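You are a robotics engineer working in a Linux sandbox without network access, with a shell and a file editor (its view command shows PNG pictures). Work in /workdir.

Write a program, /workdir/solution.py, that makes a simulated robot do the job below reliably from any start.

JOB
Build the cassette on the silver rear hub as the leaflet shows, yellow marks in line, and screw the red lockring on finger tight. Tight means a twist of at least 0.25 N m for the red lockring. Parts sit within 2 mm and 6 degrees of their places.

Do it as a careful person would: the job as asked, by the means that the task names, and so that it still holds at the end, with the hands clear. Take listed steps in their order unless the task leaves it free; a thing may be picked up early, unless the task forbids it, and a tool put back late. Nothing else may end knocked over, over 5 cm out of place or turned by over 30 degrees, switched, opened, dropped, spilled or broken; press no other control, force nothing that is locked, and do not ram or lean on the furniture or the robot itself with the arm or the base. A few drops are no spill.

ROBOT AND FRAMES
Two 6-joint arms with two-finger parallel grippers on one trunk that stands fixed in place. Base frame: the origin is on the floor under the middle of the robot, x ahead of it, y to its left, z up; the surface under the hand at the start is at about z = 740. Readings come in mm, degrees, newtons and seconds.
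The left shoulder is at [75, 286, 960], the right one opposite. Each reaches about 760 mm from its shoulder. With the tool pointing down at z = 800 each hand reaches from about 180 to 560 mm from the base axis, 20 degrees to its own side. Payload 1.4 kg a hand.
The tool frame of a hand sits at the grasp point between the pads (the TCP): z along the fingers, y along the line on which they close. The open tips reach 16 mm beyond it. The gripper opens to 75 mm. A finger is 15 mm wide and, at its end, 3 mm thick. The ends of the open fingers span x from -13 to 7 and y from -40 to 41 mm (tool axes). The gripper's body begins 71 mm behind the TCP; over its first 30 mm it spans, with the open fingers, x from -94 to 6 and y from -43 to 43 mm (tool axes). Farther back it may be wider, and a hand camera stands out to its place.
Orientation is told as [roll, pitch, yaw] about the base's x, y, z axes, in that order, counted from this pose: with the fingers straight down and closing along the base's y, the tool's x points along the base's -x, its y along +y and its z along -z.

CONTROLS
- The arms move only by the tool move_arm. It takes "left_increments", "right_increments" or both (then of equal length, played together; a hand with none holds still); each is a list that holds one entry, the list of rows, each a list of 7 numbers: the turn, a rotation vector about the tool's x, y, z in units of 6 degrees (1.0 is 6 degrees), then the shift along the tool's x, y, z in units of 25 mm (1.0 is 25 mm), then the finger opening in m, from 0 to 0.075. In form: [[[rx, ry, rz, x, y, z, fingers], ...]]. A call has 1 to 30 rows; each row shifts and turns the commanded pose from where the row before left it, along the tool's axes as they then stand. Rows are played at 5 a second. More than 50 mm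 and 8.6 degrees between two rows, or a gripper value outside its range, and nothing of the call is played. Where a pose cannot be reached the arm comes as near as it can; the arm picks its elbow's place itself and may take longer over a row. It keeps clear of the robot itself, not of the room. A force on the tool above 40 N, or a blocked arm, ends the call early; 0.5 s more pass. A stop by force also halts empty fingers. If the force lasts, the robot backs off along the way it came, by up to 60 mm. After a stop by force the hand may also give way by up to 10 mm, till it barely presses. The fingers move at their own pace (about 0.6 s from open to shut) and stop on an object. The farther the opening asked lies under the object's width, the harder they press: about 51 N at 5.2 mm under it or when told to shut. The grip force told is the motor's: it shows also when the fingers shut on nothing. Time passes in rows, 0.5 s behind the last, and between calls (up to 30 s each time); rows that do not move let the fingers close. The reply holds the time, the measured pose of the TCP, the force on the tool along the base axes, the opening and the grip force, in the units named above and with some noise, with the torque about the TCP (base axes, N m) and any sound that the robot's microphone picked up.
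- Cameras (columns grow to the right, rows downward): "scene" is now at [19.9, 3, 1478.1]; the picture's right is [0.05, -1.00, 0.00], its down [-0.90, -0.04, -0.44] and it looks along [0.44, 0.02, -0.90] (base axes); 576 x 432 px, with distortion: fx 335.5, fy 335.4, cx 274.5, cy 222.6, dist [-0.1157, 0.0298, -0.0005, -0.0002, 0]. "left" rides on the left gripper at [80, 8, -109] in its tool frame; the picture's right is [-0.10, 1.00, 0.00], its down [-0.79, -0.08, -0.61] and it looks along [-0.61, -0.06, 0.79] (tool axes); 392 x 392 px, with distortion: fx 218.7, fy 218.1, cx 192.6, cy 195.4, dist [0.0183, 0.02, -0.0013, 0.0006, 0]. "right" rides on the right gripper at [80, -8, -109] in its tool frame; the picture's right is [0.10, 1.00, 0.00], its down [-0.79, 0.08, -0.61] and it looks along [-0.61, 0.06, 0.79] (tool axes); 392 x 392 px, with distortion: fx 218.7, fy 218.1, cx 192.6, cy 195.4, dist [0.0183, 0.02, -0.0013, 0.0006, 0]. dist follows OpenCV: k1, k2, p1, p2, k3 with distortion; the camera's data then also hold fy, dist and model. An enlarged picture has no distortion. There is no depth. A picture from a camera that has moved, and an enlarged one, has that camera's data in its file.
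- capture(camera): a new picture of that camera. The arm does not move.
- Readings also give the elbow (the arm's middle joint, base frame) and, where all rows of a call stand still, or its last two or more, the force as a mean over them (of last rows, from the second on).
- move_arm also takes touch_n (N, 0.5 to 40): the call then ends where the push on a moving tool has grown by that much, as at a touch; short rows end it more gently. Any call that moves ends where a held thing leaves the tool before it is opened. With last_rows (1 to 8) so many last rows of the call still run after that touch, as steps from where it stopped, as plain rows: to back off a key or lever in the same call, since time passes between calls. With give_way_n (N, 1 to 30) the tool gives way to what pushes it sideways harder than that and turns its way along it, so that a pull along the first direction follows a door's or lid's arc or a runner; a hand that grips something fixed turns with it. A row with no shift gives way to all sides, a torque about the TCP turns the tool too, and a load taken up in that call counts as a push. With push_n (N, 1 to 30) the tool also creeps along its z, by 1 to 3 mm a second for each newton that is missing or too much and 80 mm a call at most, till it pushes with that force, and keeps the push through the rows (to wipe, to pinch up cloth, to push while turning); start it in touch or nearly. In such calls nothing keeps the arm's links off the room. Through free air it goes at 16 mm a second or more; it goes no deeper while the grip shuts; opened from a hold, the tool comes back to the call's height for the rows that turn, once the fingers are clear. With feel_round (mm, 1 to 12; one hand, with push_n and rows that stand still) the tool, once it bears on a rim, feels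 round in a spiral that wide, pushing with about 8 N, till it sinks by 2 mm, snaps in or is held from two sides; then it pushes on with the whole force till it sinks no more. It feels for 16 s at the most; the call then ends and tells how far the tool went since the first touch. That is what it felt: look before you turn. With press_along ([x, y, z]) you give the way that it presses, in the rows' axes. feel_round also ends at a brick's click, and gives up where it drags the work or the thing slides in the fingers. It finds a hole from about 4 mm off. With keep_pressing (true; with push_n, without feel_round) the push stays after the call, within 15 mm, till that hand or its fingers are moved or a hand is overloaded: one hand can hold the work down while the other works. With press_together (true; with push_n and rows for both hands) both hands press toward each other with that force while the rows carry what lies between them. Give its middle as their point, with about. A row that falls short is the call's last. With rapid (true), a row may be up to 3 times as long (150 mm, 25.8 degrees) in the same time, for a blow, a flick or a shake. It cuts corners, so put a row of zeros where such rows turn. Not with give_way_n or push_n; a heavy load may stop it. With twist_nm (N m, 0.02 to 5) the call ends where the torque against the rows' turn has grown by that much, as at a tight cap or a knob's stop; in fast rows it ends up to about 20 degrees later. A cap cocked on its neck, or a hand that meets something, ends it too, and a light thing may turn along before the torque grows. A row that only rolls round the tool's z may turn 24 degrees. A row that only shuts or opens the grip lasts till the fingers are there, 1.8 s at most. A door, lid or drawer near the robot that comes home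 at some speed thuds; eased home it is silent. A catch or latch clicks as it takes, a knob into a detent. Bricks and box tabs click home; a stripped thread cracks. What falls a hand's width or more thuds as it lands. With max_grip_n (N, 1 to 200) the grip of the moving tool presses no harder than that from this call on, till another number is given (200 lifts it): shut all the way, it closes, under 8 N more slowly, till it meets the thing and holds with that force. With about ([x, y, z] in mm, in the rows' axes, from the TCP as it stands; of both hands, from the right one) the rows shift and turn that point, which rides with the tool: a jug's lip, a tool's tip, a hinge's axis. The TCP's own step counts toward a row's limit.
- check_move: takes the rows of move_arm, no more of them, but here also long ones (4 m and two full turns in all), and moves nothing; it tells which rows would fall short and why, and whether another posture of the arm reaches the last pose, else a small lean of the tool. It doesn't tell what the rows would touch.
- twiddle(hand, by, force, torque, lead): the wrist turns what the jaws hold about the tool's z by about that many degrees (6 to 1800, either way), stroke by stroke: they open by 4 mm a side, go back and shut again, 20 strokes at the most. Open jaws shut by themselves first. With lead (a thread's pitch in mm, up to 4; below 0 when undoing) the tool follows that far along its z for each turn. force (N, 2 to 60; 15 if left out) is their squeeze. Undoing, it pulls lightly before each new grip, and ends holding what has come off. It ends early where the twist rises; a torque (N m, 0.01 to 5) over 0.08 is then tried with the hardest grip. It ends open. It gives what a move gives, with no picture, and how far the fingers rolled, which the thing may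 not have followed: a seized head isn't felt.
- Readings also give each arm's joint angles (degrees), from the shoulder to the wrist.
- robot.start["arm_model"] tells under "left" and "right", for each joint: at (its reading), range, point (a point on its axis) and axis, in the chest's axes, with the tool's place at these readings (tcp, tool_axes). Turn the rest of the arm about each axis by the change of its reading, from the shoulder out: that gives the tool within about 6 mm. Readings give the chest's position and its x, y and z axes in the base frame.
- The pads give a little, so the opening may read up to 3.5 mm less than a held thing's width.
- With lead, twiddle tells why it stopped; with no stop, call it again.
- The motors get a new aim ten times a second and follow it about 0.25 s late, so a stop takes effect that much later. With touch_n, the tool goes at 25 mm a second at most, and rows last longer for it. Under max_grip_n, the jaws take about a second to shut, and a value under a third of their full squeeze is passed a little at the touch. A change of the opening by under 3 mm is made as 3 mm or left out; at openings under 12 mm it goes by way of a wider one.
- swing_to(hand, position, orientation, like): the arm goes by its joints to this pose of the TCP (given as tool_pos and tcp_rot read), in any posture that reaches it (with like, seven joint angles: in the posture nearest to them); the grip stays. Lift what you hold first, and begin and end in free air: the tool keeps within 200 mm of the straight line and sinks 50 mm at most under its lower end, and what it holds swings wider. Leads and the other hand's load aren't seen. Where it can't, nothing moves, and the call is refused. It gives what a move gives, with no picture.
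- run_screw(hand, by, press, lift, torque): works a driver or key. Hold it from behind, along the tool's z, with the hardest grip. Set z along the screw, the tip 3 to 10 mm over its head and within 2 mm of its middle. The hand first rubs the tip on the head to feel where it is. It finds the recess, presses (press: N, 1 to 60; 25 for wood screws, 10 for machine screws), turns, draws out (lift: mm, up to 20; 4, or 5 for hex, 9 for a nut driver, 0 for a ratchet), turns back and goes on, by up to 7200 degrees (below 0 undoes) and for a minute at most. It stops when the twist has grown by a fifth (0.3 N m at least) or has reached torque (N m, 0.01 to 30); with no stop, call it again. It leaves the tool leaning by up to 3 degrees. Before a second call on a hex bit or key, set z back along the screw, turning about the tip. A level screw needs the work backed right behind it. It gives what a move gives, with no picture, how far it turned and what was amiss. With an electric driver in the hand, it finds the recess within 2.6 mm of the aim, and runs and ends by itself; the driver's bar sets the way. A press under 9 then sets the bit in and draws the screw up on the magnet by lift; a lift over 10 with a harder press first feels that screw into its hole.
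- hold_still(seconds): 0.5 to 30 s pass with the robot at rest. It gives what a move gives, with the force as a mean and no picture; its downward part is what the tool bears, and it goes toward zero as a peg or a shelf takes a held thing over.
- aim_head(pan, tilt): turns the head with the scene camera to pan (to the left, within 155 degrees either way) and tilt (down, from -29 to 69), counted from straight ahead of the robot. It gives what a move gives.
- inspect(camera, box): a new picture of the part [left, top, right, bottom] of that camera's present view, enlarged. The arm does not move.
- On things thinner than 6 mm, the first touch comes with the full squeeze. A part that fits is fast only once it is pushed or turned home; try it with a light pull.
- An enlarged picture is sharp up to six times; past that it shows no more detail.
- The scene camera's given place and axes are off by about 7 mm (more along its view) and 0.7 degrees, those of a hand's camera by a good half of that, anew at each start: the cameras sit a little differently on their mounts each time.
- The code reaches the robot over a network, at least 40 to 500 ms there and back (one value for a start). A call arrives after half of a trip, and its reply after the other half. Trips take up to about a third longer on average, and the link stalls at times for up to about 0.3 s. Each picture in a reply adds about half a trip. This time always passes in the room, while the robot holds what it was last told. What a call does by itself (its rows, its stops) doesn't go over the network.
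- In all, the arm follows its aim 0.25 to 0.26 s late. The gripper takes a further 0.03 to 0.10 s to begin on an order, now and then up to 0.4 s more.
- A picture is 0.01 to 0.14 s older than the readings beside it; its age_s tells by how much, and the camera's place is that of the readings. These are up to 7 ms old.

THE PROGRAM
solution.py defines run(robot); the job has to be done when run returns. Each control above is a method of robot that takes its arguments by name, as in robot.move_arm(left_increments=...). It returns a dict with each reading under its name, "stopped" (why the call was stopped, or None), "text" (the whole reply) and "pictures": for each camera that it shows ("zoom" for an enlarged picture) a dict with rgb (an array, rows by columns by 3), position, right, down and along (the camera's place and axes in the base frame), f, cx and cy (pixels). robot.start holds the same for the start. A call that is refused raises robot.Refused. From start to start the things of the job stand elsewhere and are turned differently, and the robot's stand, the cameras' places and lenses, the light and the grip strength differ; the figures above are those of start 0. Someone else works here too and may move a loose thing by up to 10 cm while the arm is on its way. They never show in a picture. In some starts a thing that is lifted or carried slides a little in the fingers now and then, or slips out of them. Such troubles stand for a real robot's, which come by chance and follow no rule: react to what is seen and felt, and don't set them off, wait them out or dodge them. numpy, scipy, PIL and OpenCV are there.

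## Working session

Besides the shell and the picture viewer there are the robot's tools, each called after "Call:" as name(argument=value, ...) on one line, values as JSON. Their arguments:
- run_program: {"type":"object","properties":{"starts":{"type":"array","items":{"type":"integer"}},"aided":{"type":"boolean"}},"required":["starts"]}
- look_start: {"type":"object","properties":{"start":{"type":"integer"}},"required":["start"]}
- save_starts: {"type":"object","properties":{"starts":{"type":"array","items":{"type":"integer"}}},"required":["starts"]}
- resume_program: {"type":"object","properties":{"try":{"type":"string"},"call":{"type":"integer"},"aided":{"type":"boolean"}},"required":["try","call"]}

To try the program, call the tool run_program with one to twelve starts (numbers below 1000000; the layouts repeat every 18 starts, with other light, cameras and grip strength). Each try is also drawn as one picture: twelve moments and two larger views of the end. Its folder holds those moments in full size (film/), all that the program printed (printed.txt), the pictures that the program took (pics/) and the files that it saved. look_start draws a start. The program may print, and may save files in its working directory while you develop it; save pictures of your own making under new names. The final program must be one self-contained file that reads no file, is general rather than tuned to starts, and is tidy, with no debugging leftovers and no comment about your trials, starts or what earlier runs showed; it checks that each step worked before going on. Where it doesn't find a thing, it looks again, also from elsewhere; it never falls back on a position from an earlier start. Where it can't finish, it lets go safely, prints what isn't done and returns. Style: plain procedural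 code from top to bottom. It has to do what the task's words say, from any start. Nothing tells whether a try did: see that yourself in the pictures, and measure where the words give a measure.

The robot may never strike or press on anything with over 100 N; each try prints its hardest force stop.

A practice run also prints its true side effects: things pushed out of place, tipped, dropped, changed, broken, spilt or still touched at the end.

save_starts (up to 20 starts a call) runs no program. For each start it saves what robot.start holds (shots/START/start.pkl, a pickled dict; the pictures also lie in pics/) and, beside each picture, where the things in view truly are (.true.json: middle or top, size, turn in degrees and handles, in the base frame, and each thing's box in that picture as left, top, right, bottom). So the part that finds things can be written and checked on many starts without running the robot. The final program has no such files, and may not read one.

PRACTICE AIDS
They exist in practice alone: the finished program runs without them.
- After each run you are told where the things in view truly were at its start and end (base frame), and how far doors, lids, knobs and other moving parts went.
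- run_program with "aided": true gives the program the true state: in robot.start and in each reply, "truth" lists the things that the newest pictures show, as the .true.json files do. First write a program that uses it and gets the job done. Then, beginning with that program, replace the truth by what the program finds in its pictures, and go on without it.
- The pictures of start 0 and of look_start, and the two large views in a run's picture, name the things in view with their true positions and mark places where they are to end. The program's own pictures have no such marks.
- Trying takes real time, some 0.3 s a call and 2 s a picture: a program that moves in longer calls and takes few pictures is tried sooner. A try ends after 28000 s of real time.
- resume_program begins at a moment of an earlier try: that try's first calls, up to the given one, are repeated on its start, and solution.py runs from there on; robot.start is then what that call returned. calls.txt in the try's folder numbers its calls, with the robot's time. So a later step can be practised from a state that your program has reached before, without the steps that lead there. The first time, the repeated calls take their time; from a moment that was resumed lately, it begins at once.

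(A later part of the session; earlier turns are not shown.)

```bash
cd /workdir; cat dev/src/50_looking.py dev/src/60_travel.py
```

```text
# ---------------------------------------------------------------- looking

TABLE_HEIGHT = 740.0
PLAN_HEIGHT = TABLE_HEIGHT + 31
WORK_AREA = (190, 690), (-560, 560)
SURE_SHARE = 0.42
FOUND_SHARE = 0.53
GOOD_SHARE = 0.68
CLEAR_MARK = 0.5


def new_bench(robot):
    bench = SimpleNamespace(robot=robot, hands={name: new_hand(name) for name in SIDE}, lenses={}, hub=None, stack=[],
                            grasp=None, loose=None, parts=[], homes=[], posts=[], missed=[], floor=TABLE_HEIGHT + 12)
    note_readings(bench, robot.start)
    for camera, picture in robot.start["pictures"].items():
        bench.lenses[camera] = make_view(picture, camera_pose(picture))
    for hand in bench.hands.values():
        hand.aim = hand.read
        hand.mount = hand.given_mount = relative(hand.read, bench.lenses[hand.name]["pose"])
    return bench


def eye_of(bench, camera):
    if camera == "scene":
        return bench.lenses["scene"]["pose"]
    return compose(true_pose(bench.hands[camera]), bench.hands[camera].mount)


def hidden_by_hands(bench, eye):
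    left, right = (hidden_by_hand(true_pose(hand), hand.width, eye) for hand in bench.hands.values())
    return lambda points: left(points) | right(points)


def look(bench, camera, centre, radius):
    """An enlarged view of the ball round centre."""
    lens = {**bench.lenses[camera], "pose": eye_of(bench, camera)}
    size = np.array(lens["image"].shape[1::-1], float)
    across = np.vstack([lens["pose"][1].T[:2], -lens["pose"][1].T[:2]])
    pixels = project(lens, centre + radius * across)
    half = size * np.clip((np.ptp(pixels, axis=0) / size).max() / 2, 1 / 12, 0.49)
    middle = np.clip(pixels.mean(0), half, size - half)
    box = [float(v) for v in (*(middle - half), *(middle + half))]
    picture = bench.robot.inspect(camera=camera, box=box)["pictures"]["zoom"]
    if camera != "scene":
        hand = bench.hands[camera]
        hand.read = compose(camera_pose(picture), inverse(hand.given_mount))
    view = make_view(picture, eye_of(bench, camera))
    return {**view, "hidden": hidden_by_hands(bench, view["pose"][0])}


def aim_head(bench, pan, tilt):
    note_readings(bench, bench.robot.aim_head(pan=pan, tilt=tilt))
    picture = bench.robot.capture(camera="scene")["pictures"]["scene"]
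    bench.lenses["scene"] = make_view(picture, camera_pose(picture))


def calibrate_camera(bench, hand):
    """Find from the open fingers how the hand's camera really sits."""
    hand.mount = hand.given_mount
    views = []
    for y in (-38, 38):
        view = look(bench, hand.name, compose(true_pose(hand), (np.array([3.0, y, 4.0]), np.eye(3)))[0], 22)
        views.append({**view, "pose": hand.given_mount, "hidden": None})
    guesses = [(depth * unit(hand.given_mount[0]), np.eye(3)) for depth in range(-12, 13, 2)]
    fits = [locate(views, finger_outline, guess, [5, 5, 5, 0.4, 0.4, 0.4], 10) for guess in guesses]
    tool, share = max(fits, key=lambda fit: fit[1])
    note("cal", share, tool[0], turn_vector(tool[1]))
    if share > 0.5:
        hand.mount = relative(tool, hand.given_mount)


def leeway(span):
    """Slack, span, depth and tilt for locating a thing that may be this far from where a hand is thought to be."""
    return [span] * 3 + [1.2 + span / 6] * 3, span, span / 2, span / 4


def take_bearings(hand, seen, known, span):
    """A thing of known pose was seen at another through this hand's camera: correct the hand's true pose."""
    away = difference(seen, known)
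    if norm(away[:3]) > 2 * span + 6 or norm(away[3:]) > span / 3 + 5:
        raise Trouble(f"the {hand.name} hand's camera and the scene camera disagree")
    learn_true_pose(hand, compose(known, relative(seen, true_pose(hand))))


def plan_view(bench):
    """The work area from straight above at the parts' height, one pixel to the millimetre (rows along x)."""
    xs, ys = (np.arange(*span) for span in WORK_AREA)
    points = np.stack(np.broadcast_arrays(xs[:, None], ys, PLAN_HEIGHT), -1).astype(float)
    plan, nearest = np.zeros(points.shape, np.float32), np.full(points.shape[:2], np.inf)
    for x in np.linspace(*WORK_AREA[0], 5)[1::2]:
        for y in np.linspace(*WORK_AREA[1], 9)[1::2]:
            view = look(bench, "scene", np.array([x, y, PLAN_HEIGHT]), 135)
            pixels = project(view, points)
            distance = np.hypot(points[..., 0] - x, points[..., 1] - y)
            better = in_picture(view, pixels, 1) & (distance < nearest)
            plan[better], nearest[better] = sample(view["image"], pixels)[better], distance[better]
    return plan


def at_height(bench, spot, height):
    """Where a thing that shows at this spot of the plan view is, if it lies at that height."""
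    eye = eye_of(bench, "scene")[0]
    return eye + (np.r_[spot, PLAN_HEIGHT] - eye) * (height - eye[2]) / (PLAN_HEIGHT - eye[2])


def peaks_of(score, count, apart):
    """The highest places of a score over the plan view, as (x, y)."""
    score, found = score.copy(), []
    for _ in range(count):
        row, column = np.unravel_index(score.argmax(), score.shape)
        found.append(np.array([row + WORK_AREA[0][0], column + WORK_AREA[1][0]], float))
        score[max(row - apart, 0):row + apart, max(column - apart, 0):column + apart] = -np.inf
    return found


def disc_grid(radius):
    x, y = np.mgrid[-radius:radius + 1, -radius:radius + 1]
    return np.hypot(x, y), np.arctan2(y, x)


def correlate(image, kernel):
    return fftconvolve(image, kernel[::-1, ::-1], "same")


def teeth_score(plan, teeth):
    """How well a circle of that many teeth is centred on each place of the plan view."""
    radius, angle = disc_grid(int(radius_of(teeth)) + 2)
    band = (np.abs(radius - pitch_radius(teeth) + 1) < 2.5) * 1.0
    band /= band.sum()
    channels = np.moveaxis(np.log(plan + 10), 2, 0)
    kernel = band * np.exp(1j * teeth * angle)
    wave = sum(np.abs(correlate(c, kernel - band * kernel.sum())) ** 2 for c in channels)
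    spread = sum(correlate(c * c, band) - correlate(c, band) ** 2 for c in channels)
    return wave / (spread + 0.003)


def ring_score(image, inner, outer):
    """How well a bright ring with these radii is centred on each place of the image."""
    image = cv2.GaussianBlur(image, (0, 0), 0.8)
    slope = cv2.Sobel(image, -1, 0, 1) + 1j * cv2.Sobel(image, -1, 1, 0)
    slope /= np.abs(slope) + 0.15
    radius, angle = disc_grid(int(outer) + 3)
    bands = [np.exp(-0.5 * (radius - r) ** 2) for r in (inner, outer)]
    rising, falling = (correlate(slope, band / band.sum() * np.exp(-1j * angle)).real for band in bands)
    return rising - falling


def redness(image):
    return np.log((image[..., 0] + 10) / (image[..., 1] + 10))


def mark_turn(views, teeth, pose):
    """The turn that faces the sprocket's pose to its mark, and how much yellower it is there than where the pose
    faces now. The mark is a triangle, yellower and brighter than the metal on both sides of it. Glare can wash it
    out, but not the dark lettering that the larger sprockets have opposite it."""
    radii = (18.7, 19.6) if teeth == 11 else (20.5, 22.3, 24.0)
    mark = np.array([[(x, y + side * (x / 2 - 6), 0) for x in radii for y in (-0.6, 0, 0.6)] for side in (0, 1, -1)])
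    lettering = np.array([[(x, y + side * 7.5, 0) for x in (-20.6, -21.4, -22.2) for y in np.linspace(-2.8, 2.8, 9)]
                          for side in (0, 1, -1)])
    turns = np.arange(teeth) * 360 / teeth
    yellow = bright = dark = 0
    for view in views:
        red, green, blue = np.moveaxis(colours(view, pose, np.array([mark @ about("z", t).T for t in turns])), -1, 0)
        bright += np.median(np.sqrt(green + 10), axis=2)
        yellow += np.median(np.sqrt(green + 10) * (green - blue) / (red + green + blue + 30), axis=2)
        grey = np.sqrt(colours(view, pose, np.array([lettering @ about("z", t).T for t in turns]))[..., 1] + 10).mean(2)
        dark += np.clip(grey[:, 1:].min(1) - grey[:, 0], 0, 0.6) * (teeth >= 15)
    score = yellow + 0.2 * bright
    best = (score[:, 0] - score[:, 1:].max(1) + dark).argmax()
    return turns[best], yellow[best, 0] - yellow[0, 0]


def fit_part(views, kind, guess, slack, span, depth=0.0, tilt=0.0, clear_mark=None):
    """Find a part near its guessed pose. With clear_mark a sprocket may be turned any way,
    and its pose goes over to another tooth if the mark is at least that clear there."""
    outline, any_turn = part_outline(kind), kind in SPROCKETS and clear_mark is not None
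    pose, share = locate(views, outline, guess, slack, span, depth, tilt, 180 / kind if any_turn else 0)
    if any_turn:
        angle, clear = mark_turn(views, kind, pose)
        note("mark", wrap(angle), clear)
        if angle and clear > clear_mark:
            pose, share = refine(views, outline, (pose[0], pose[1] @ about("z", angle)), slack, (2.5, 1.5, 1.5))
    return pose, share


def fit_lying_part(bench, kind, place, depth):
    """Fit a part that lies level near place in the scene camera; gives its pose and the share matched.
    A sprocket seen before keeps its turn unless its mark clearly shows another."""
    view = look(bench, "scene", place, radius_of(kind) + 21)
    turns = [heading(part.pose[1]) for part in bench.parts if part.kind == kind]
    guess, clear_mark = (place, about("z", turns[0] if turns else 0)), CLEAR_MARK if turns else -np.inf
    pose, share = fit_part([view], kind, guess, [20, 20, depth, 1, 1, 30], 13, depth, 0, clear_mark)
    return (pose[0], about("z", heading(pose[1]))), share


def likeness(plan, kind):
    """How much each place of the plan view looks like the middle of such a part."""
    if kind in SPROCKETS:
        return teeth_score(plan, kind)
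    if kind == "spacer":
        return ring_score(-np.log(plan.mean(2) + 10), 16.8, 21.8)
    return ring_score(redness(plan), 11.0, 20.5)


def find_parts(bench, plan, kinds):
    """Look for these parts at the likeliest places of the plan view; gives those that were found lying level."""
    found = []
    for kind in [kind for kind in (*SPROCKETS, "lockring", "spacer") if kind in kinds]:
        sprockets = [part.pose[0][2] for part in found if part.kind in SPROCKETS]
        level, depth = (np.median(sprockets), 5) if len(sprockets) > 2 else (PLAN_HEIGHT, 15)
        wanted, fits = kinds.count(kind), []
        for spot in peaks_of(likeness(plan, kind), wanted + 8, 25):
            good = [pose for pose, share in fits if share > GOOD_SHARE]
            taken = any(norm(place[:2] - spot) < 35 for place, _ in good + [part.pose for part in found])
            on_hub = norm(at_height(bench, spot, bench.hub[0][2] - 30)[:2] - bench.hub[0][:2]) < 65
            if len(good) < wanted and not taken and not on_hub:
                fits.append(fit_lying_part(bench, kind, at_height(bench, spot, level), depth))
        for pose, share in sorted(fits, key=lambda fit: -fit[1])[:wanted]:
            note("found", kind, pose[0], heading(pose[1]), share)
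            if share > (GOOD_SHARE if kind == "lockring" else FOUND_SHARE):
                found.append(SimpleNamespace(kind=kind, pose=pose))
    return found


def blurred_over(view, parts):
    """The view with these parts blurred out of it."""
    image, mask = view["image"], np.zeros(view["image"].shape[:2], np.float32)
    for part in parts:
        rim = project(view, part.pose[0] + polar(radius_of(part.kind) + 3, np.arange(0, 360, 15)))
        cv2.fillConvexPoly(mask, rim.round().astype(np.int32), 1.0)
    mask = cv2.GaussianBlur(mask, (0, 0), 2)[..., None]
    return {**view, "image": image + mask * (cv2.GaussianBlur(image, (0, 0), 15) - image)}


def fit_tipped(view, kind, guess, span):
    """Find a part that may be tipped any way, up to span from its guessed pose."""
    outline, tips = part_outline(kind), np.arange(-54, 55, 4.5)
    spins = np.arange(0, 360 / kind, 3.5) if kind in SPROCKETS else [0]
    level = about("z", heading(guess[1]))
    guesses = [(guess[0], turn([a, b, 0]) @ level @ about("z", spin))
               for a, b, spin in product(tips, tips, spins) if np.hypot(a, b) < 56]
    fits = [refine([view], outline, start, [10] * 6, (6, 4, 4, 2.5, 1.5)) for start in search(view, outline, guesses, span, 10)]
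    return max(fits, key=lambda fit: fit[1])


def lowest_of(part):
    slope = part.pose[1][2]
    return part.pose[0][2] - radius_of(part.kind) * norm(slope[:2]) - height_of(part.kind) * slope[2]


def find_fallen(bench, kind, places, others):
    """Search round these places for a part that has fallen. Gives the part, or None.
    One that seems to reach about down to the board does, which tells its distance better than its size."""
    fits = []
    for place in places:
        view = blurred_over(look(bench, "scene", place, radius_of(kind) + 55), others)
        guess, _ = fit_tipped(view, kind, (place, bench.hub[1]), 50)
        view = blurred_over(look(bench, "scene", guess[0], radius_of(kind) + 15), others)
        fits.append(fit_part([view], kind, guess, [10] * 6, 6, 12, 6, -np.inf))
        note("tipped", view, [(part_outline(kind), fits[-1][0])], fits[-1][1], fits[-1][0][0], tilt_of(fits[-1][0][1]))
        if fits[-1][1] > GOOD_SHARE:
            break
    pose, share = max(fits, key=lambda fit: fit[1])
    part, sight = SimpleNamespace(kind=kind, pose=pose), pose[0] - eye_of(bench, "scene")[0]
    if lowest_of(part) < bench.floor + 7:
        part.pose = shifted(pose, sight * (bench.floor - lowest_of(part)) / sight[2])
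    return part if share > (FOUND_SHARE if kind in SPROCKETS else GOOD_SHARE) else None


def find_hub(bench, plan):
    """The hub's pose, sought over the reddest broad patches of the plan view (its stand), or None."""
    outline = hub_outline(bench.stack)
    height, depth = (bench.hub[0][2], 1) if bench.hub else (TABLE_HEIGHT + 140, 20)
    red = (redness(plan) > np.log((plan[..., 1] + 10) / (plan[..., 2] + 10)) + 0.25).astype(np.float32)
    for spot in peaks_of(cv2.blur(red, (121, 121)), 3, 80):
        place = np.r_[spot + [10, 0], height]
        view = look(bench, "scene", place - 20 * UP, 75)
        pose, share = locate([view], outline, (place, about("z", 180)), [40, 40, depth, 1, 1, 20], 35, 0.75 * depth, 0, 30)
        if share > FOUND_SHARE:
            return pose
    return None
# ---------------------------------------------------------------- ways through free air

SAFE_GAP = 18.0
LEAST_GAP = 11.0
ARMS_APART = 78.0
LEAFLET_STEPS = ((105, 50), (135, 120), (170, 260))


def obstacles(bench, except_for=None):
    """Upright posts (x, y, top, radius) for the board, the parts and their pedestals, the hub and the leaflet."""
    posts = [(0, 0, bench.floor, 5000), *bench.posts]
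    posts += [(*part.pose[0][:2], part.pose[0][2] + 2, radius_of(part.kind)) for part in bench.parts
              if part is not except_for]
    if bench.hub is None:
        return np.array(posts + [(0, 0, TABLE_HEIGHT + 170, 5000)], float)
    x, y, top = bench.hub[0]
    posts += [(x, y, top + AXLE_HEIGHT, 18), (x, y, top - FREEHUB_LENGTH, 45)]
    posts += [(x + along, y + across, bench.floor + 15, 26) for along, across in product((-42, -14, 14, 42), repeat=2)]
    posts += [(x, y, top + level, radius_of(kind)) for kind, level in stack_levels(bench.stack)]
    posts += [(x + behind + 5000, y, bench.floor + height, 5000) for behind, height in LEAFLET_STEPS]
    return np.array(posts, float)


def balls_of(hand, joints):
    """Balls for the arm and for what it holds."""
    balls = arm_balls(hand, joints, hand.opening)
    if hand.held is None:
        return balls
    place, axes = compose(pose_of(hand, joints), hand.held.grip)
    rim = np.vstack([polar(radius_of(hand.held.kind) * f, np.arange(0, 360, 30), -3) for f in (0.4, 0.7, 1.0)])
    return np.vstack([balls, np.column_stack([rim @ axes.T + place, np.full(len(rim), 4.0)])])


def straight_way(side, postures):
    """Postures that lead the tool in straight lines through these ones."""
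    poses = [pose_at(side, joints) for joints in postures]
    between_them = [pose for a, b in zip(poses, poses[1:]) for pose in line(a, b, 20, 6)]
    return np.array(postures[:1] + [joints_for(side, pose) for pose in between_them])


def paced(side, postures):
    """One posture for each row along the way through these ones, eased at both ends."""
    fine = np.vstack([postures[0]] + [np.linspace(a, b, 2 + int(np.abs(b - a).max() / 10))[1:]
                                      for a, b in zip(postures, postures[1:])])
    places = np.array([pose_at(side, joints)[0] for joints in fine])
    steps = np.maximum(np.abs(np.diff(fine, axis=0)).max(1) / 5, np.linalg.norm(np.diff(places, axis=0), axis=1) / 25)
    length = np.r_[0, np.cumsum(steps)]
    shares = np.linspace(0, 1, 3 + int(length[-1]))[1:]
    marks = length[-1] * (shares - 0.06 * np.sin(2 * np.pi * shares))
    return np.column_stack([np.interp(marks, length, angles) for angles in fine.T])


def raised(side, joints, lift):
    return joints_for(side, shifted(pose_at(side, joints), max(lift, 0) * UP))


def plain_ways(side, start, end):
    """Ways from one posture to another, straight or over a higher stop, shortest first."""
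    low, high = (pose_at(side, joints)[0][2] for joints in (start, end))
    stops = [[]] + [[raised(side, (start + end) / 2, lift)] for lift in (40, 80, 130)]
    for height in TABLE_HEIGHT + np.array([130, 175, 220]):
        up, down = raised(side, start, height - low), raised(side, end, height - high)
        stops += [[up], [down], [up, down]]
    ways = [[start] + way + [end] for way in stops]
    return sorted([paced(side, straight_way(side, way)) for way in ways] + [paced(side, way) for way in ways], key=len)


def roundabout_ways(side, start, end):
    """More and more roundabout ways from one posture to another."""
    random = np.random.default_rng(0)
    for spread in np.linspace(15, 70, 10):
        ways = [[start, raised(side, start, random.uniform(0, 120)), (start + end) / 2 + random.uniform(-spread, spread, 6),
                 raised(side, end, random.uniform(0, 60)), end] for _ in range(30)]
        yield from sorted((paced(side, way) for way in ways), key=len)


def free_way(bench, hand, start, end):
    """Postures, one for each row, that keep the arm clear of the things and of the other arm.
    Where an end of the way is close to something, the gap has to grow from there, the faster the better."""
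    other = bench.hands[OTHER[hand.name]]
    posts, others = obstacles(bench), balls_of(other, joints_for(other.side, other.read))

    def gaps(joints):
        balls = balls_of(hand, joints)
        return np.array([min(gap_to_posts(balls, posts), gap_to_deck(balls), gap_between(balls, others)),
                         gap_between(balls[UNLADEN], others[UNLADEN]) - ARMS_APART + SAFE_GAP])

    near_start, near_end = gaps(start) - 3, gaps(end) - 3
    least_room = min(2.0, room_of(start) - 0.5, room_of(end) - 0.5)
    plain = plain_ways(hand.side, start, end)
    for gap, growth, ways in ((SAFE_GAP, 3.5, plain), (SAFE_GAP, 2.0, plain), (SAFE_GAP, 1.5, roundabout_ways(hand.side, start, end)),
                              (LEAST_GAP, 2.0, plain), (SAFE_GAP, 0.3, plain), (LEAST_GAP, 1.0, roundabout_ways(hand.side, start, end))):
        for way in ways:
            grown = growth * np.arange(len(way))[:, None]
            needed = np.minimum(gap, np.minimum(near_start + grown, near_end + grown[::-1]))
            if all(room_of(joints) > least_room and (gaps(joints) > least).all() for joints, least in zip(way, needed)):
                note("tier", [(18, 3.5), (18, 2), (18, 1.5), (11, 2), (18, .3), (11, 1)].index((gap, growth)))
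                return way
    raise Trouble(f"there is no free way for the {hand.name} arm")


def travel(bench, hand, pose, opening=None):
    """Take the hand to a true pose through free air. The fingers open wider only once it is there."""
    opening = hand.opening if opening is None else opening
    hand.opening = min(hand.opening, opening)
    way = [pose_at(hand.side, joints) for joints in free_way(bench, hand, joints_for(hand.side, hand.aim), posture_for(hand, pose))]
    try:
        play(bench, hand, way + way[-1:] * 2, [hand.opening] * len(way) + [opening] * 2)
    finally:
        set_true_pose(hand, pose_of(hand, joints_for(hand.side, hand.read)))


def park(bench, hand):
    pose = np.array([270.0, 520.0 * hand.side, 990.0]), leaning(35 * hand.side, 10)
    if norm(true_pose(hand)[0] - pose[0]) > 40:
        travel(bench, hand, pose, hand.opening if hand.held else FULL_OPENING)
        settle(bench, hand, pose, trust=0.9)
```

```bash
cd /workdir; cat dev/src/70_grasps.py dev/src/80_picking.py
```

```text
# ---------------------------------------------------------------- choosing a grasp
# Parts that fit between the fingers are taken by the rim. The wider sprockets are pinched by
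# their faces where they overhang the pedestal: the hand comes in pitched, to clear the board.

TIP_DEPTH = {"spacer": 2.5, "lockring": -1.0, 11: 2.5, 13: 3.3, 15: 4.5, 17: 5.0}
FINGER_CORNER = np.array([7.0, 0.0, 16.0])
FINGER_FACE = np.array([(x, 0, z) for z in np.arange(16.0, -31, -1) for x in (7, 0.93 * z - 20)])
PINCH_OPENING = 22.0


def is_pinched(kind):
    return 2 * radius_of(kind) > FULL_OPENING


def rim_grasp(kind, azimuth, lean, depth):
    """The tool's pose in the part's frame. The low corner of the leaning fingers reaches past the rim's
    lower edge by depth, and the rim meets them in the middle of their breadth."""
    height, slope = max(depth + rim_height_of(kind) / 2, 3.0), np.tan(np.radians(max(lean, 1)))
    corner = polar(height * slope - min(height * (slope + 1 / slope) / 2, 5.5), azimuth, -rim_height_of(kind) - depth)
    axes = leaning(azimuth, lean)
    return corner - axes @ FINGER_CORNER, axes


def pinch_depth(kind):
    return min(18.0, radius_of(kind) - 26)


def pinch_grasp(kind, azimuth, roll, skew, pitch):
    """The tool's pose in the part's frame, pitched about the middle of the pinch."""
    axes = leaning(azimuth, 90 - pitch) @ about("z", roll)
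    middle = polar(pinch_depth(kind) / 2 - radius_of(kind), azimuth + skew, -0.9)
    return middle - axes @ [0, 0, 16 - pinch_depth(kind) / 2], axes


def askew_grip(grasp, askew):
    """A part's pose in the hand when it is turned this far against the grasp's hold."""
    return relative(grasp.hold, (np.zeros(3), about("z", askew)))


def opening_for(kind, take):
    """How wide the fingers come to the part: those of a pitched hand have to pass over and under its rim."""
    if not is_pinched(kind):
        return min(FULL_OPENING, 2 * radius_of(kind) + 16)
    upward = take[1][:, 1] * np.sign(take[1][2, 1])
    for opening in np.arange(PINCH_OPENING, 50):
        upper, lower = (FINGER_FACE @ take[1].T + take[0] + side * opening / 2 * upward for side in (1, -1))
        upper, lower = (face[np.hypot(*face[:, :2].T) < radius_of(kind) + 1, 2] for face in (upper, lower))
        if (upper > 2.8).all() and (lower < -7.3).all():
            break
    return opening


def grasps_of(kind):
    """Ways to take and to hold the part: the tool's poses in its frame, how it is tipped on the hub
    to give the wrist room, and the way out in the hub's frame once it is let go. A sprocket that can
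    only be taken askew of that hold is pinched anew on the hub."""
    if not is_pinched(kind):
        for azimuth, lean in product(range(0, 360, 10), range(0, 46, 5)):
            hold = rim_grasp(kind, azimuth, lean, TIP_DEPTH[kind])
            yield SimpleNamespace(hold=hold, takes=[(hold, 0, 0.3 * lean)], tip=np.eye(3), way_out=45 * UP)
        return
    for azimuth, roll, skew, tip in product(range(0, 360, 5), (90, -90), (0, -25, 25, -45, 45), (0, 2, 4)):
        steepness_cost = 0.4 + 0.025 * max(skew * np.sign(roll), 0)
        takes = ((pinch_grasp(kind, azimuth - askew, roll, skew, pitch), askew,
                  steepness_cost * (pitch - 22) + 0.1 * abs(skew) + tip + 1.2 * abs(askew))
                 for askew, pitch in product((0, -18, 18), range(22, 53, 6)))
        yield SimpleNamespace(hold=pinch_grasp(kind, azimuth, roll, skew, 0), takes=takes,
                              tip=turn(polar(tip, azimuth + 90)), way_out=polar(-34, azimuth + skew / 2))


def backward_of(pose):
    """The level direction in which a leaning or pitched hand draws back."""
    along = pose[1][:, 2] - (pose[1][:, 0] if abs(pose[1][2, 1]) < 0.3 else 0)
    return -unit(along * [1, 1, 0])


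def way_in(part, take):
    """Where the hand waits to look at the part, its last stop, and its pose for taking the part."""
    back = backward_of(take)
    if is_pinched(part.kind):
        shifts = 22 * UP + 32 * back, 3 * UP + (pinch_depth(part.kind) + 6) * back, 0
    else:
        shifts = 35 * UP, 12 * UP, 0
    return [compose(part.pose, shifted(take, shift)) for shift in shifts]


def release_height(bench, kind):
    """How low the part's underside is brought on the hub: the fingers have to stay clear of the stack."""
    if is_pinched(kind):
        return stack_top(bench.stack) + 7
    return stack_top(bench.stack) + (3.5 if kind == "spacer" else max(1.0, TIP_DEPTH[kind] - 2.5))


def postures_for(hand, poses):
    """The joint angles for all these poses and the least room that they leave, or None."""
    postures, least = [], np.inf
    for pose in poses:
        postures.append(posture_for(hand, pose))
        least = min(least, room_of(postures[-1]))
        if least < 3:
            return None
    return postures, least


def share_in_sight(hand, kind, joints, place, eye):
    """How much of a part that is held at place is not hidden from the eye by the arm that holds it."""
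    width = 2.0 if is_pinched(kind) else 2 * radius_of(kind)
    rim = place + polar(radius_of(kind) - 2, np.arange(0, 360, 20))
    by_arm = gap_to_sight(arm_balls(hand, joints, FULL_OPENING)[ARM], eye, place)
    return (1 - hidden_by_hand(pose_of(hand, joints), width, eye)(rim).mean()) * np.clip(0.5 + by_arm / 30, 0, 1)


def merit(room, gap, sight):
    return 14 * np.log(min(room, 16)) + 2 * min(gap, 6) + 10 * sight


def best_grasp(bench, hand, part, failed):
    """This hand's grasp that leaves the most room at the part and at the hub and is unlike a failed one, or None."""
    posts, eye = obstacles(bench, part), eye_of(bench, "scene")[0]
    best = None
    for grasp in grasps_of(part.kind):
        at_hub = compose((bench.hub[0], bench.hub[1] @ grasp.tip), grasp.hold)
        lowest = shifted(at_hub, release_height(bench, part.kind) * UP)
        placing = postures_for(hand, [at_hub, shifted(at_hub, 35 * UP), lowest, shifted(lowest, bench.hub[1] @ grasp.way_out)])
        for take, askew, cost in grasp.takes if placing else []:
            at_part = compose(part.pose, take)
            promising = best is None or merit(placing[1], np.inf, 1) - cost > best.score
            taking = promising and postures_for(hand, [*way_in(part, take), shifted(at_part, 60 * UP)])
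            if not taking:
                continue
            postures, opening = placing[0] + taking[0], opening_for(part.kind, take)
            gap = min(gap_to_posts(arm_balls(hand, joints, opening)[BODY], posts) for joints in postures[2:7])
            depth = opening / 2 * abs(at_part[1][2, 1]) - (at_part[0] + at_part[1] @ FINGER_CORNER - part.pose[0])[2]
            sight = share_in_sight(hand, part.kind, postures[0], bench.hub[0], eye)
            room = min(placing[1], taking[1])
            again = failed is not None and norm(difference(take, failed.take)[3:]) < 9
            score = merit(room, gap, sight) - cost - 2 * max(depth - 18, 0) - 10 * again
            if gap > 1 and (best is None or score > best.score):
                best = SimpleNamespace(hand=hand, take=take, askew=askew, hold=grasp.hold, tip=grasp.tip,
                                       way_out=grasp.way_out, postures=postures, score=score)
                best.info = np.array([room, gap, sight, depth])  # note
    return best


def plan_grasp(bench, part, failed=None):
    """A grasp for the hand on the part's side of the hub, or else for the other one."""
    for hand in sorted(bench.hands.values(), key=lambda hand: hand.side * (bench.hub[0][1] - part.pose[0][1])):
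        grasp = best_grasp(bench, hand, part, failed)
        if grasp:
            return grasp
    raise Trouble(f"neither hand can bring the {name_of(part.kind)} to the hub")


def watch_poses(hand, target):
    """Poses from which the hand's camera sees the target from the side, clear of its own fingers."""
    for azimuth, elevation, distance, roll in product(range(50, 131, 20), (30, 42, 54), (230, 290, 360), range(0, 360, 30)):
        back = polar(np.cos(np.radians(elevation)), azimuth * hand.side, np.sin(np.radians(elevation)))
        right = unit(np.cross(UP, back))
        axes = np.column_stack([right, np.cross(-back, right), -back]) @ about("z", roll) @ about("x", -18)
        yield compose((target + distance * back, axes), inverse(hand.mount)), 0.12 * abs(azimuth - 85) + 0.03 * distance


def go_and_watch(bench, hand, postures):
    """Take this hand to where it sees the hub while the other one goes through these postures."""
    posts, eye, hub = obstacles(bench), eye_of(bench, "scene")[0], bench.hub[0]
    workers = [arm_balls(bench.hands[OTHER[hand.name]], joints, FULL_OPENING) for joints in postures]
    choices = []
    for pose, cost in watch_poses(hand, hub):
        joints = posture_for(hand, pose)
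        room = room_of(joints)
        if room > 8:
            balls = arm_balls(hand, joints, FULL_OPENING)
            gap = min(gap_to_posts(balls, posts), gap_between(balls, np.vstack(workers)) - ARMS_APART + 25)
            sight = min(gap_to_sight(workers[0][BODY], compose(pose, hand.mount)[0], hub),
                        gap_to_sight(balls, eye, hub) - 30)
            there = norm(difference(pose, true_pose(hand))) < 30
            score = 0.5 * min(room, 16) + 0.3 * min(gap, 50) + 0.4 * min(sight, 40) - cost + 3 * there
            if gap > 25:
                choices.append((score, pose, there))
    if not choices:
        raise Trouble(f"the {hand.name} hand finds no place to watch the hub from")
    _, pose, there = max(choices, key=lambda choice: choice[0])
    if not there:
        travel(bench, hand, pose, FULL_OPENING)
# ---------------------------------------------------------------- picking a part up

EMPTY_WIDTH = 0.25
STUB_HEIGHT = 2.0


def sight_part(bench, hand, part, span):
    """Look at a lying part with the hand's camera and correct the hand's true pose by it.
    A turn that is too large to be the hand's error is the part's own."""
    view = look(bench, hand.name, part.pose[0], radius_of(part.kind) + span + 4)
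    seen, share = fit_part([view], part.kind, part.pose, *leeway(span))
    if span > 10 or share < GOOD_SHARE:
        seen, share = fit_part([view], part.kind, part.pose, *leeway(span), CLEAR_MARK)
    note("sight", view, [(part_outline(part.kind), seen)], share, difference(seen, part.pose))
    if share < SURE_SHARE:
        raise Trouble(f"the {name_of(part.kind)} is not where it was")
    spin = heading(relative(part.pose, seen)[1])
    if abs(spin) > 1 + span / 4:
        part.pose = part.pose[0], part.pose[1] @ about("z", spin)
    take_bearings(hand, seen, part.pose, span)


def close_in(bench, hand, part, target, tolerance):
    """Settle at a pose beside the part, and correct it till the hand's camera agrees."""
    for attempt in range(14):
        settle(bench, hand, target)
        sight_part(bench, hand, part, 4)
        note("close_in", difference(target, true_pose(hand)))
        error = np.abs(target[0] - true_pose(hand)[0])
        if (error < np.multiply(tolerance, 1 + attempt / 20)).all():
            return
        if attempt and error.max() > 10:
            raise Trouble(f"something is in the {hand.name} hand's way to the {name_of(part.kind)}")
    raise Trouble(f"the {hand.name} hand doesn't come to rest at the {name_of(part.kind)}")


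def take_by_rim(bench, hand, part, take):
    """Shut the fingers on the part's rim, coming in level if it barely fits between them. Gives its pose in the hand."""
    _, last_stop, target = way_in(part, take)
    if hand.opening - 2 * radius_of(part.kind) < 8:
        beside = compose(part.pose, shifted(take, 18 * backward_of(take)))
        close_in(bench, hand, part, shifted(beside, 12 * UP), 3.0)
        close_in(bench, hand, part, beside, 1.2)
    else:
        close_in(bench, hand, part, last_stop, 3.0)
    close_in(bench, hand, part, target, [1.5, 1.5, 0.7])
    place, axes = relative(true_pose(hand), part.pose)
    play(bench, hand, [], 0.0, rest=5, max_grip_n=200)
    return place * [1, 0, 1], axes


def pinching(part, take):
    """The hand's poses and openings that tip a sprocket up to the fingers' pitch and shut on it before it slides."""
    back, pitch = backward_of(take), np.degrees(np.arcsin(-take[1][2, 2]))
    lever = take[0] + take[1][:, 2] * (16 - pinch_depth(part.kind) / 2) + 20 * back + 2 * UP
    angles = np.linspace(0, pitch, int(pitch / 4) + 1)
    poses = [compose(part.pose, shifted(take, turn(np.cross(back, UP) * angle) @ lever - lever + 2 * UP)) for angle in angles]
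    return poses, np.r_[np.interp(angles[:-1], [0, 15, 19], [opening_for(part.kind, take), 10, 0]), 0]


def take_by_faces(bench, hand, part, take):
    close_in(bench, hand, part, way_in(part, take)[1], 2.0)
    poses, openings = pinching(part, take)
    close_in(bench, hand, part, poses[0], 1.5)
    play(bench, hand, [reading_for(hand, pose) for pose in poses], openings, rest=4, max_grip_n=200)


def is_gripping(hand, kind):
    """Whether the shut fingers stand as far apart as this part holds them."""
    return EMPTY_WIDTH < hand.width < 3 if is_pinched(kind) else abs(hand.width + 2.3 - 2 * radius_of(kind)) < 3


def back_off(bench, hand, part, take):
    """Open the fingers and draw them away from a part on its pedestal, by the way they came."""
    if is_pinched(part.kind) and hand.opening == 0:
        poses, openings = pinching(part, take)
        play(bench, hand, [reading_for(hand, pose) for pose in poses[::-1]], openings[::-1])
    play(bench, hand, [], opening_for(part.kind, take), rest=3)
    waiting, last_stop, target = way_in(part, take)
    for pose in (last_stop, waiting):
        if norm(pose[0] - target[0]) > norm(true_pose(hand)[0] - target[0]):
            glide(bench, hand, pose)


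def pick(bench, part, grasp):
    """Take the part off its pedestal and lift it."""
    hand, grip = grasp.hand, askew_grip(grasp, grasp.askew)
    try:
        settle(bench, hand, way_in(part, grasp.take)[0], trust=0.8)
        sight_part(bench, hand, part, 6)
        if is_pinched(part.kind):
            take_by_faces(bench, hand, part, grasp.take)
        else:
            grip = take_by_rim(bench, hand, part, grasp.take)
        note("gripped", hand.width)
        if not is_gripping(hand, part.kind):
            raise Trouble(f"the fingers missed the {name_of(part.kind)}")
    except Trouble:
        back_off(bench, hand, part, grasp.take)
        raise
    hand.held = SimpleNamespace(kind=part.kind, grip=grip, grasp=grasp, yaw=0.0, home=part.pose, bearings=(hand.shift, hand.twist))
    bench.parts = [other for other in bench.parts if other is not part]
    x, y, level = min(bench.homes, key=lambda home: norm(home.pose[0] - part.pose[0])).pose[0]
    bench.posts += [(x, y, level + STUB_HEIGHT, 14.5), (x, y, level - rim_height_of(part.kind), 20.0)]
    play(bench, hand, [shifted(hand.aim, lift * UP) for lift in (3, 7, 12, 20, 30, 40)], rest=1)
    note("picked", hand.width, hand.force)
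    if not is_gripping(hand, part.kind):
        raise Trouble(f"the {name_of(part.kind)} slipped out of the fingers")


def askew_of(held):
    """How far the part is turned in the fingers, against the grasp that was planned."""
    return heading(held.grasp.hold[1] @ held.grip[1])


def put_back(bench, hand):
    """Set the held part down on its pedestal."""
    held = hand.held
    part = SimpleNamespace(kind=held.kind, pose=(held.home[0], held.home[1] @ about("z", askew_of(held) - held.grasp.askew)))
    if is_pinched(held.kind):
        take = relative(part.pose, compose(held.home, held.grasp.take))
        lifted = pinching(part, take)[0][-1]
    else:
        take = inverse(held.grip)
        lifted = compose(part.pose, take)
    travel(bench, hand, shifted(lifted, 40 * UP))
    hand.shift, hand.twist = held.bearings
    for _ in range(6):
        settle(bench, hand, shifted(lifted, 7 * UP))
        if norm((true_pose(hand)[0] - lifted[0])[:2]) < 0.8:
            break
    settle(bench, hand, lifted)
    hand.held = None
    bench.parts.append(part)
    back_off(bench, hand, part, take)
```

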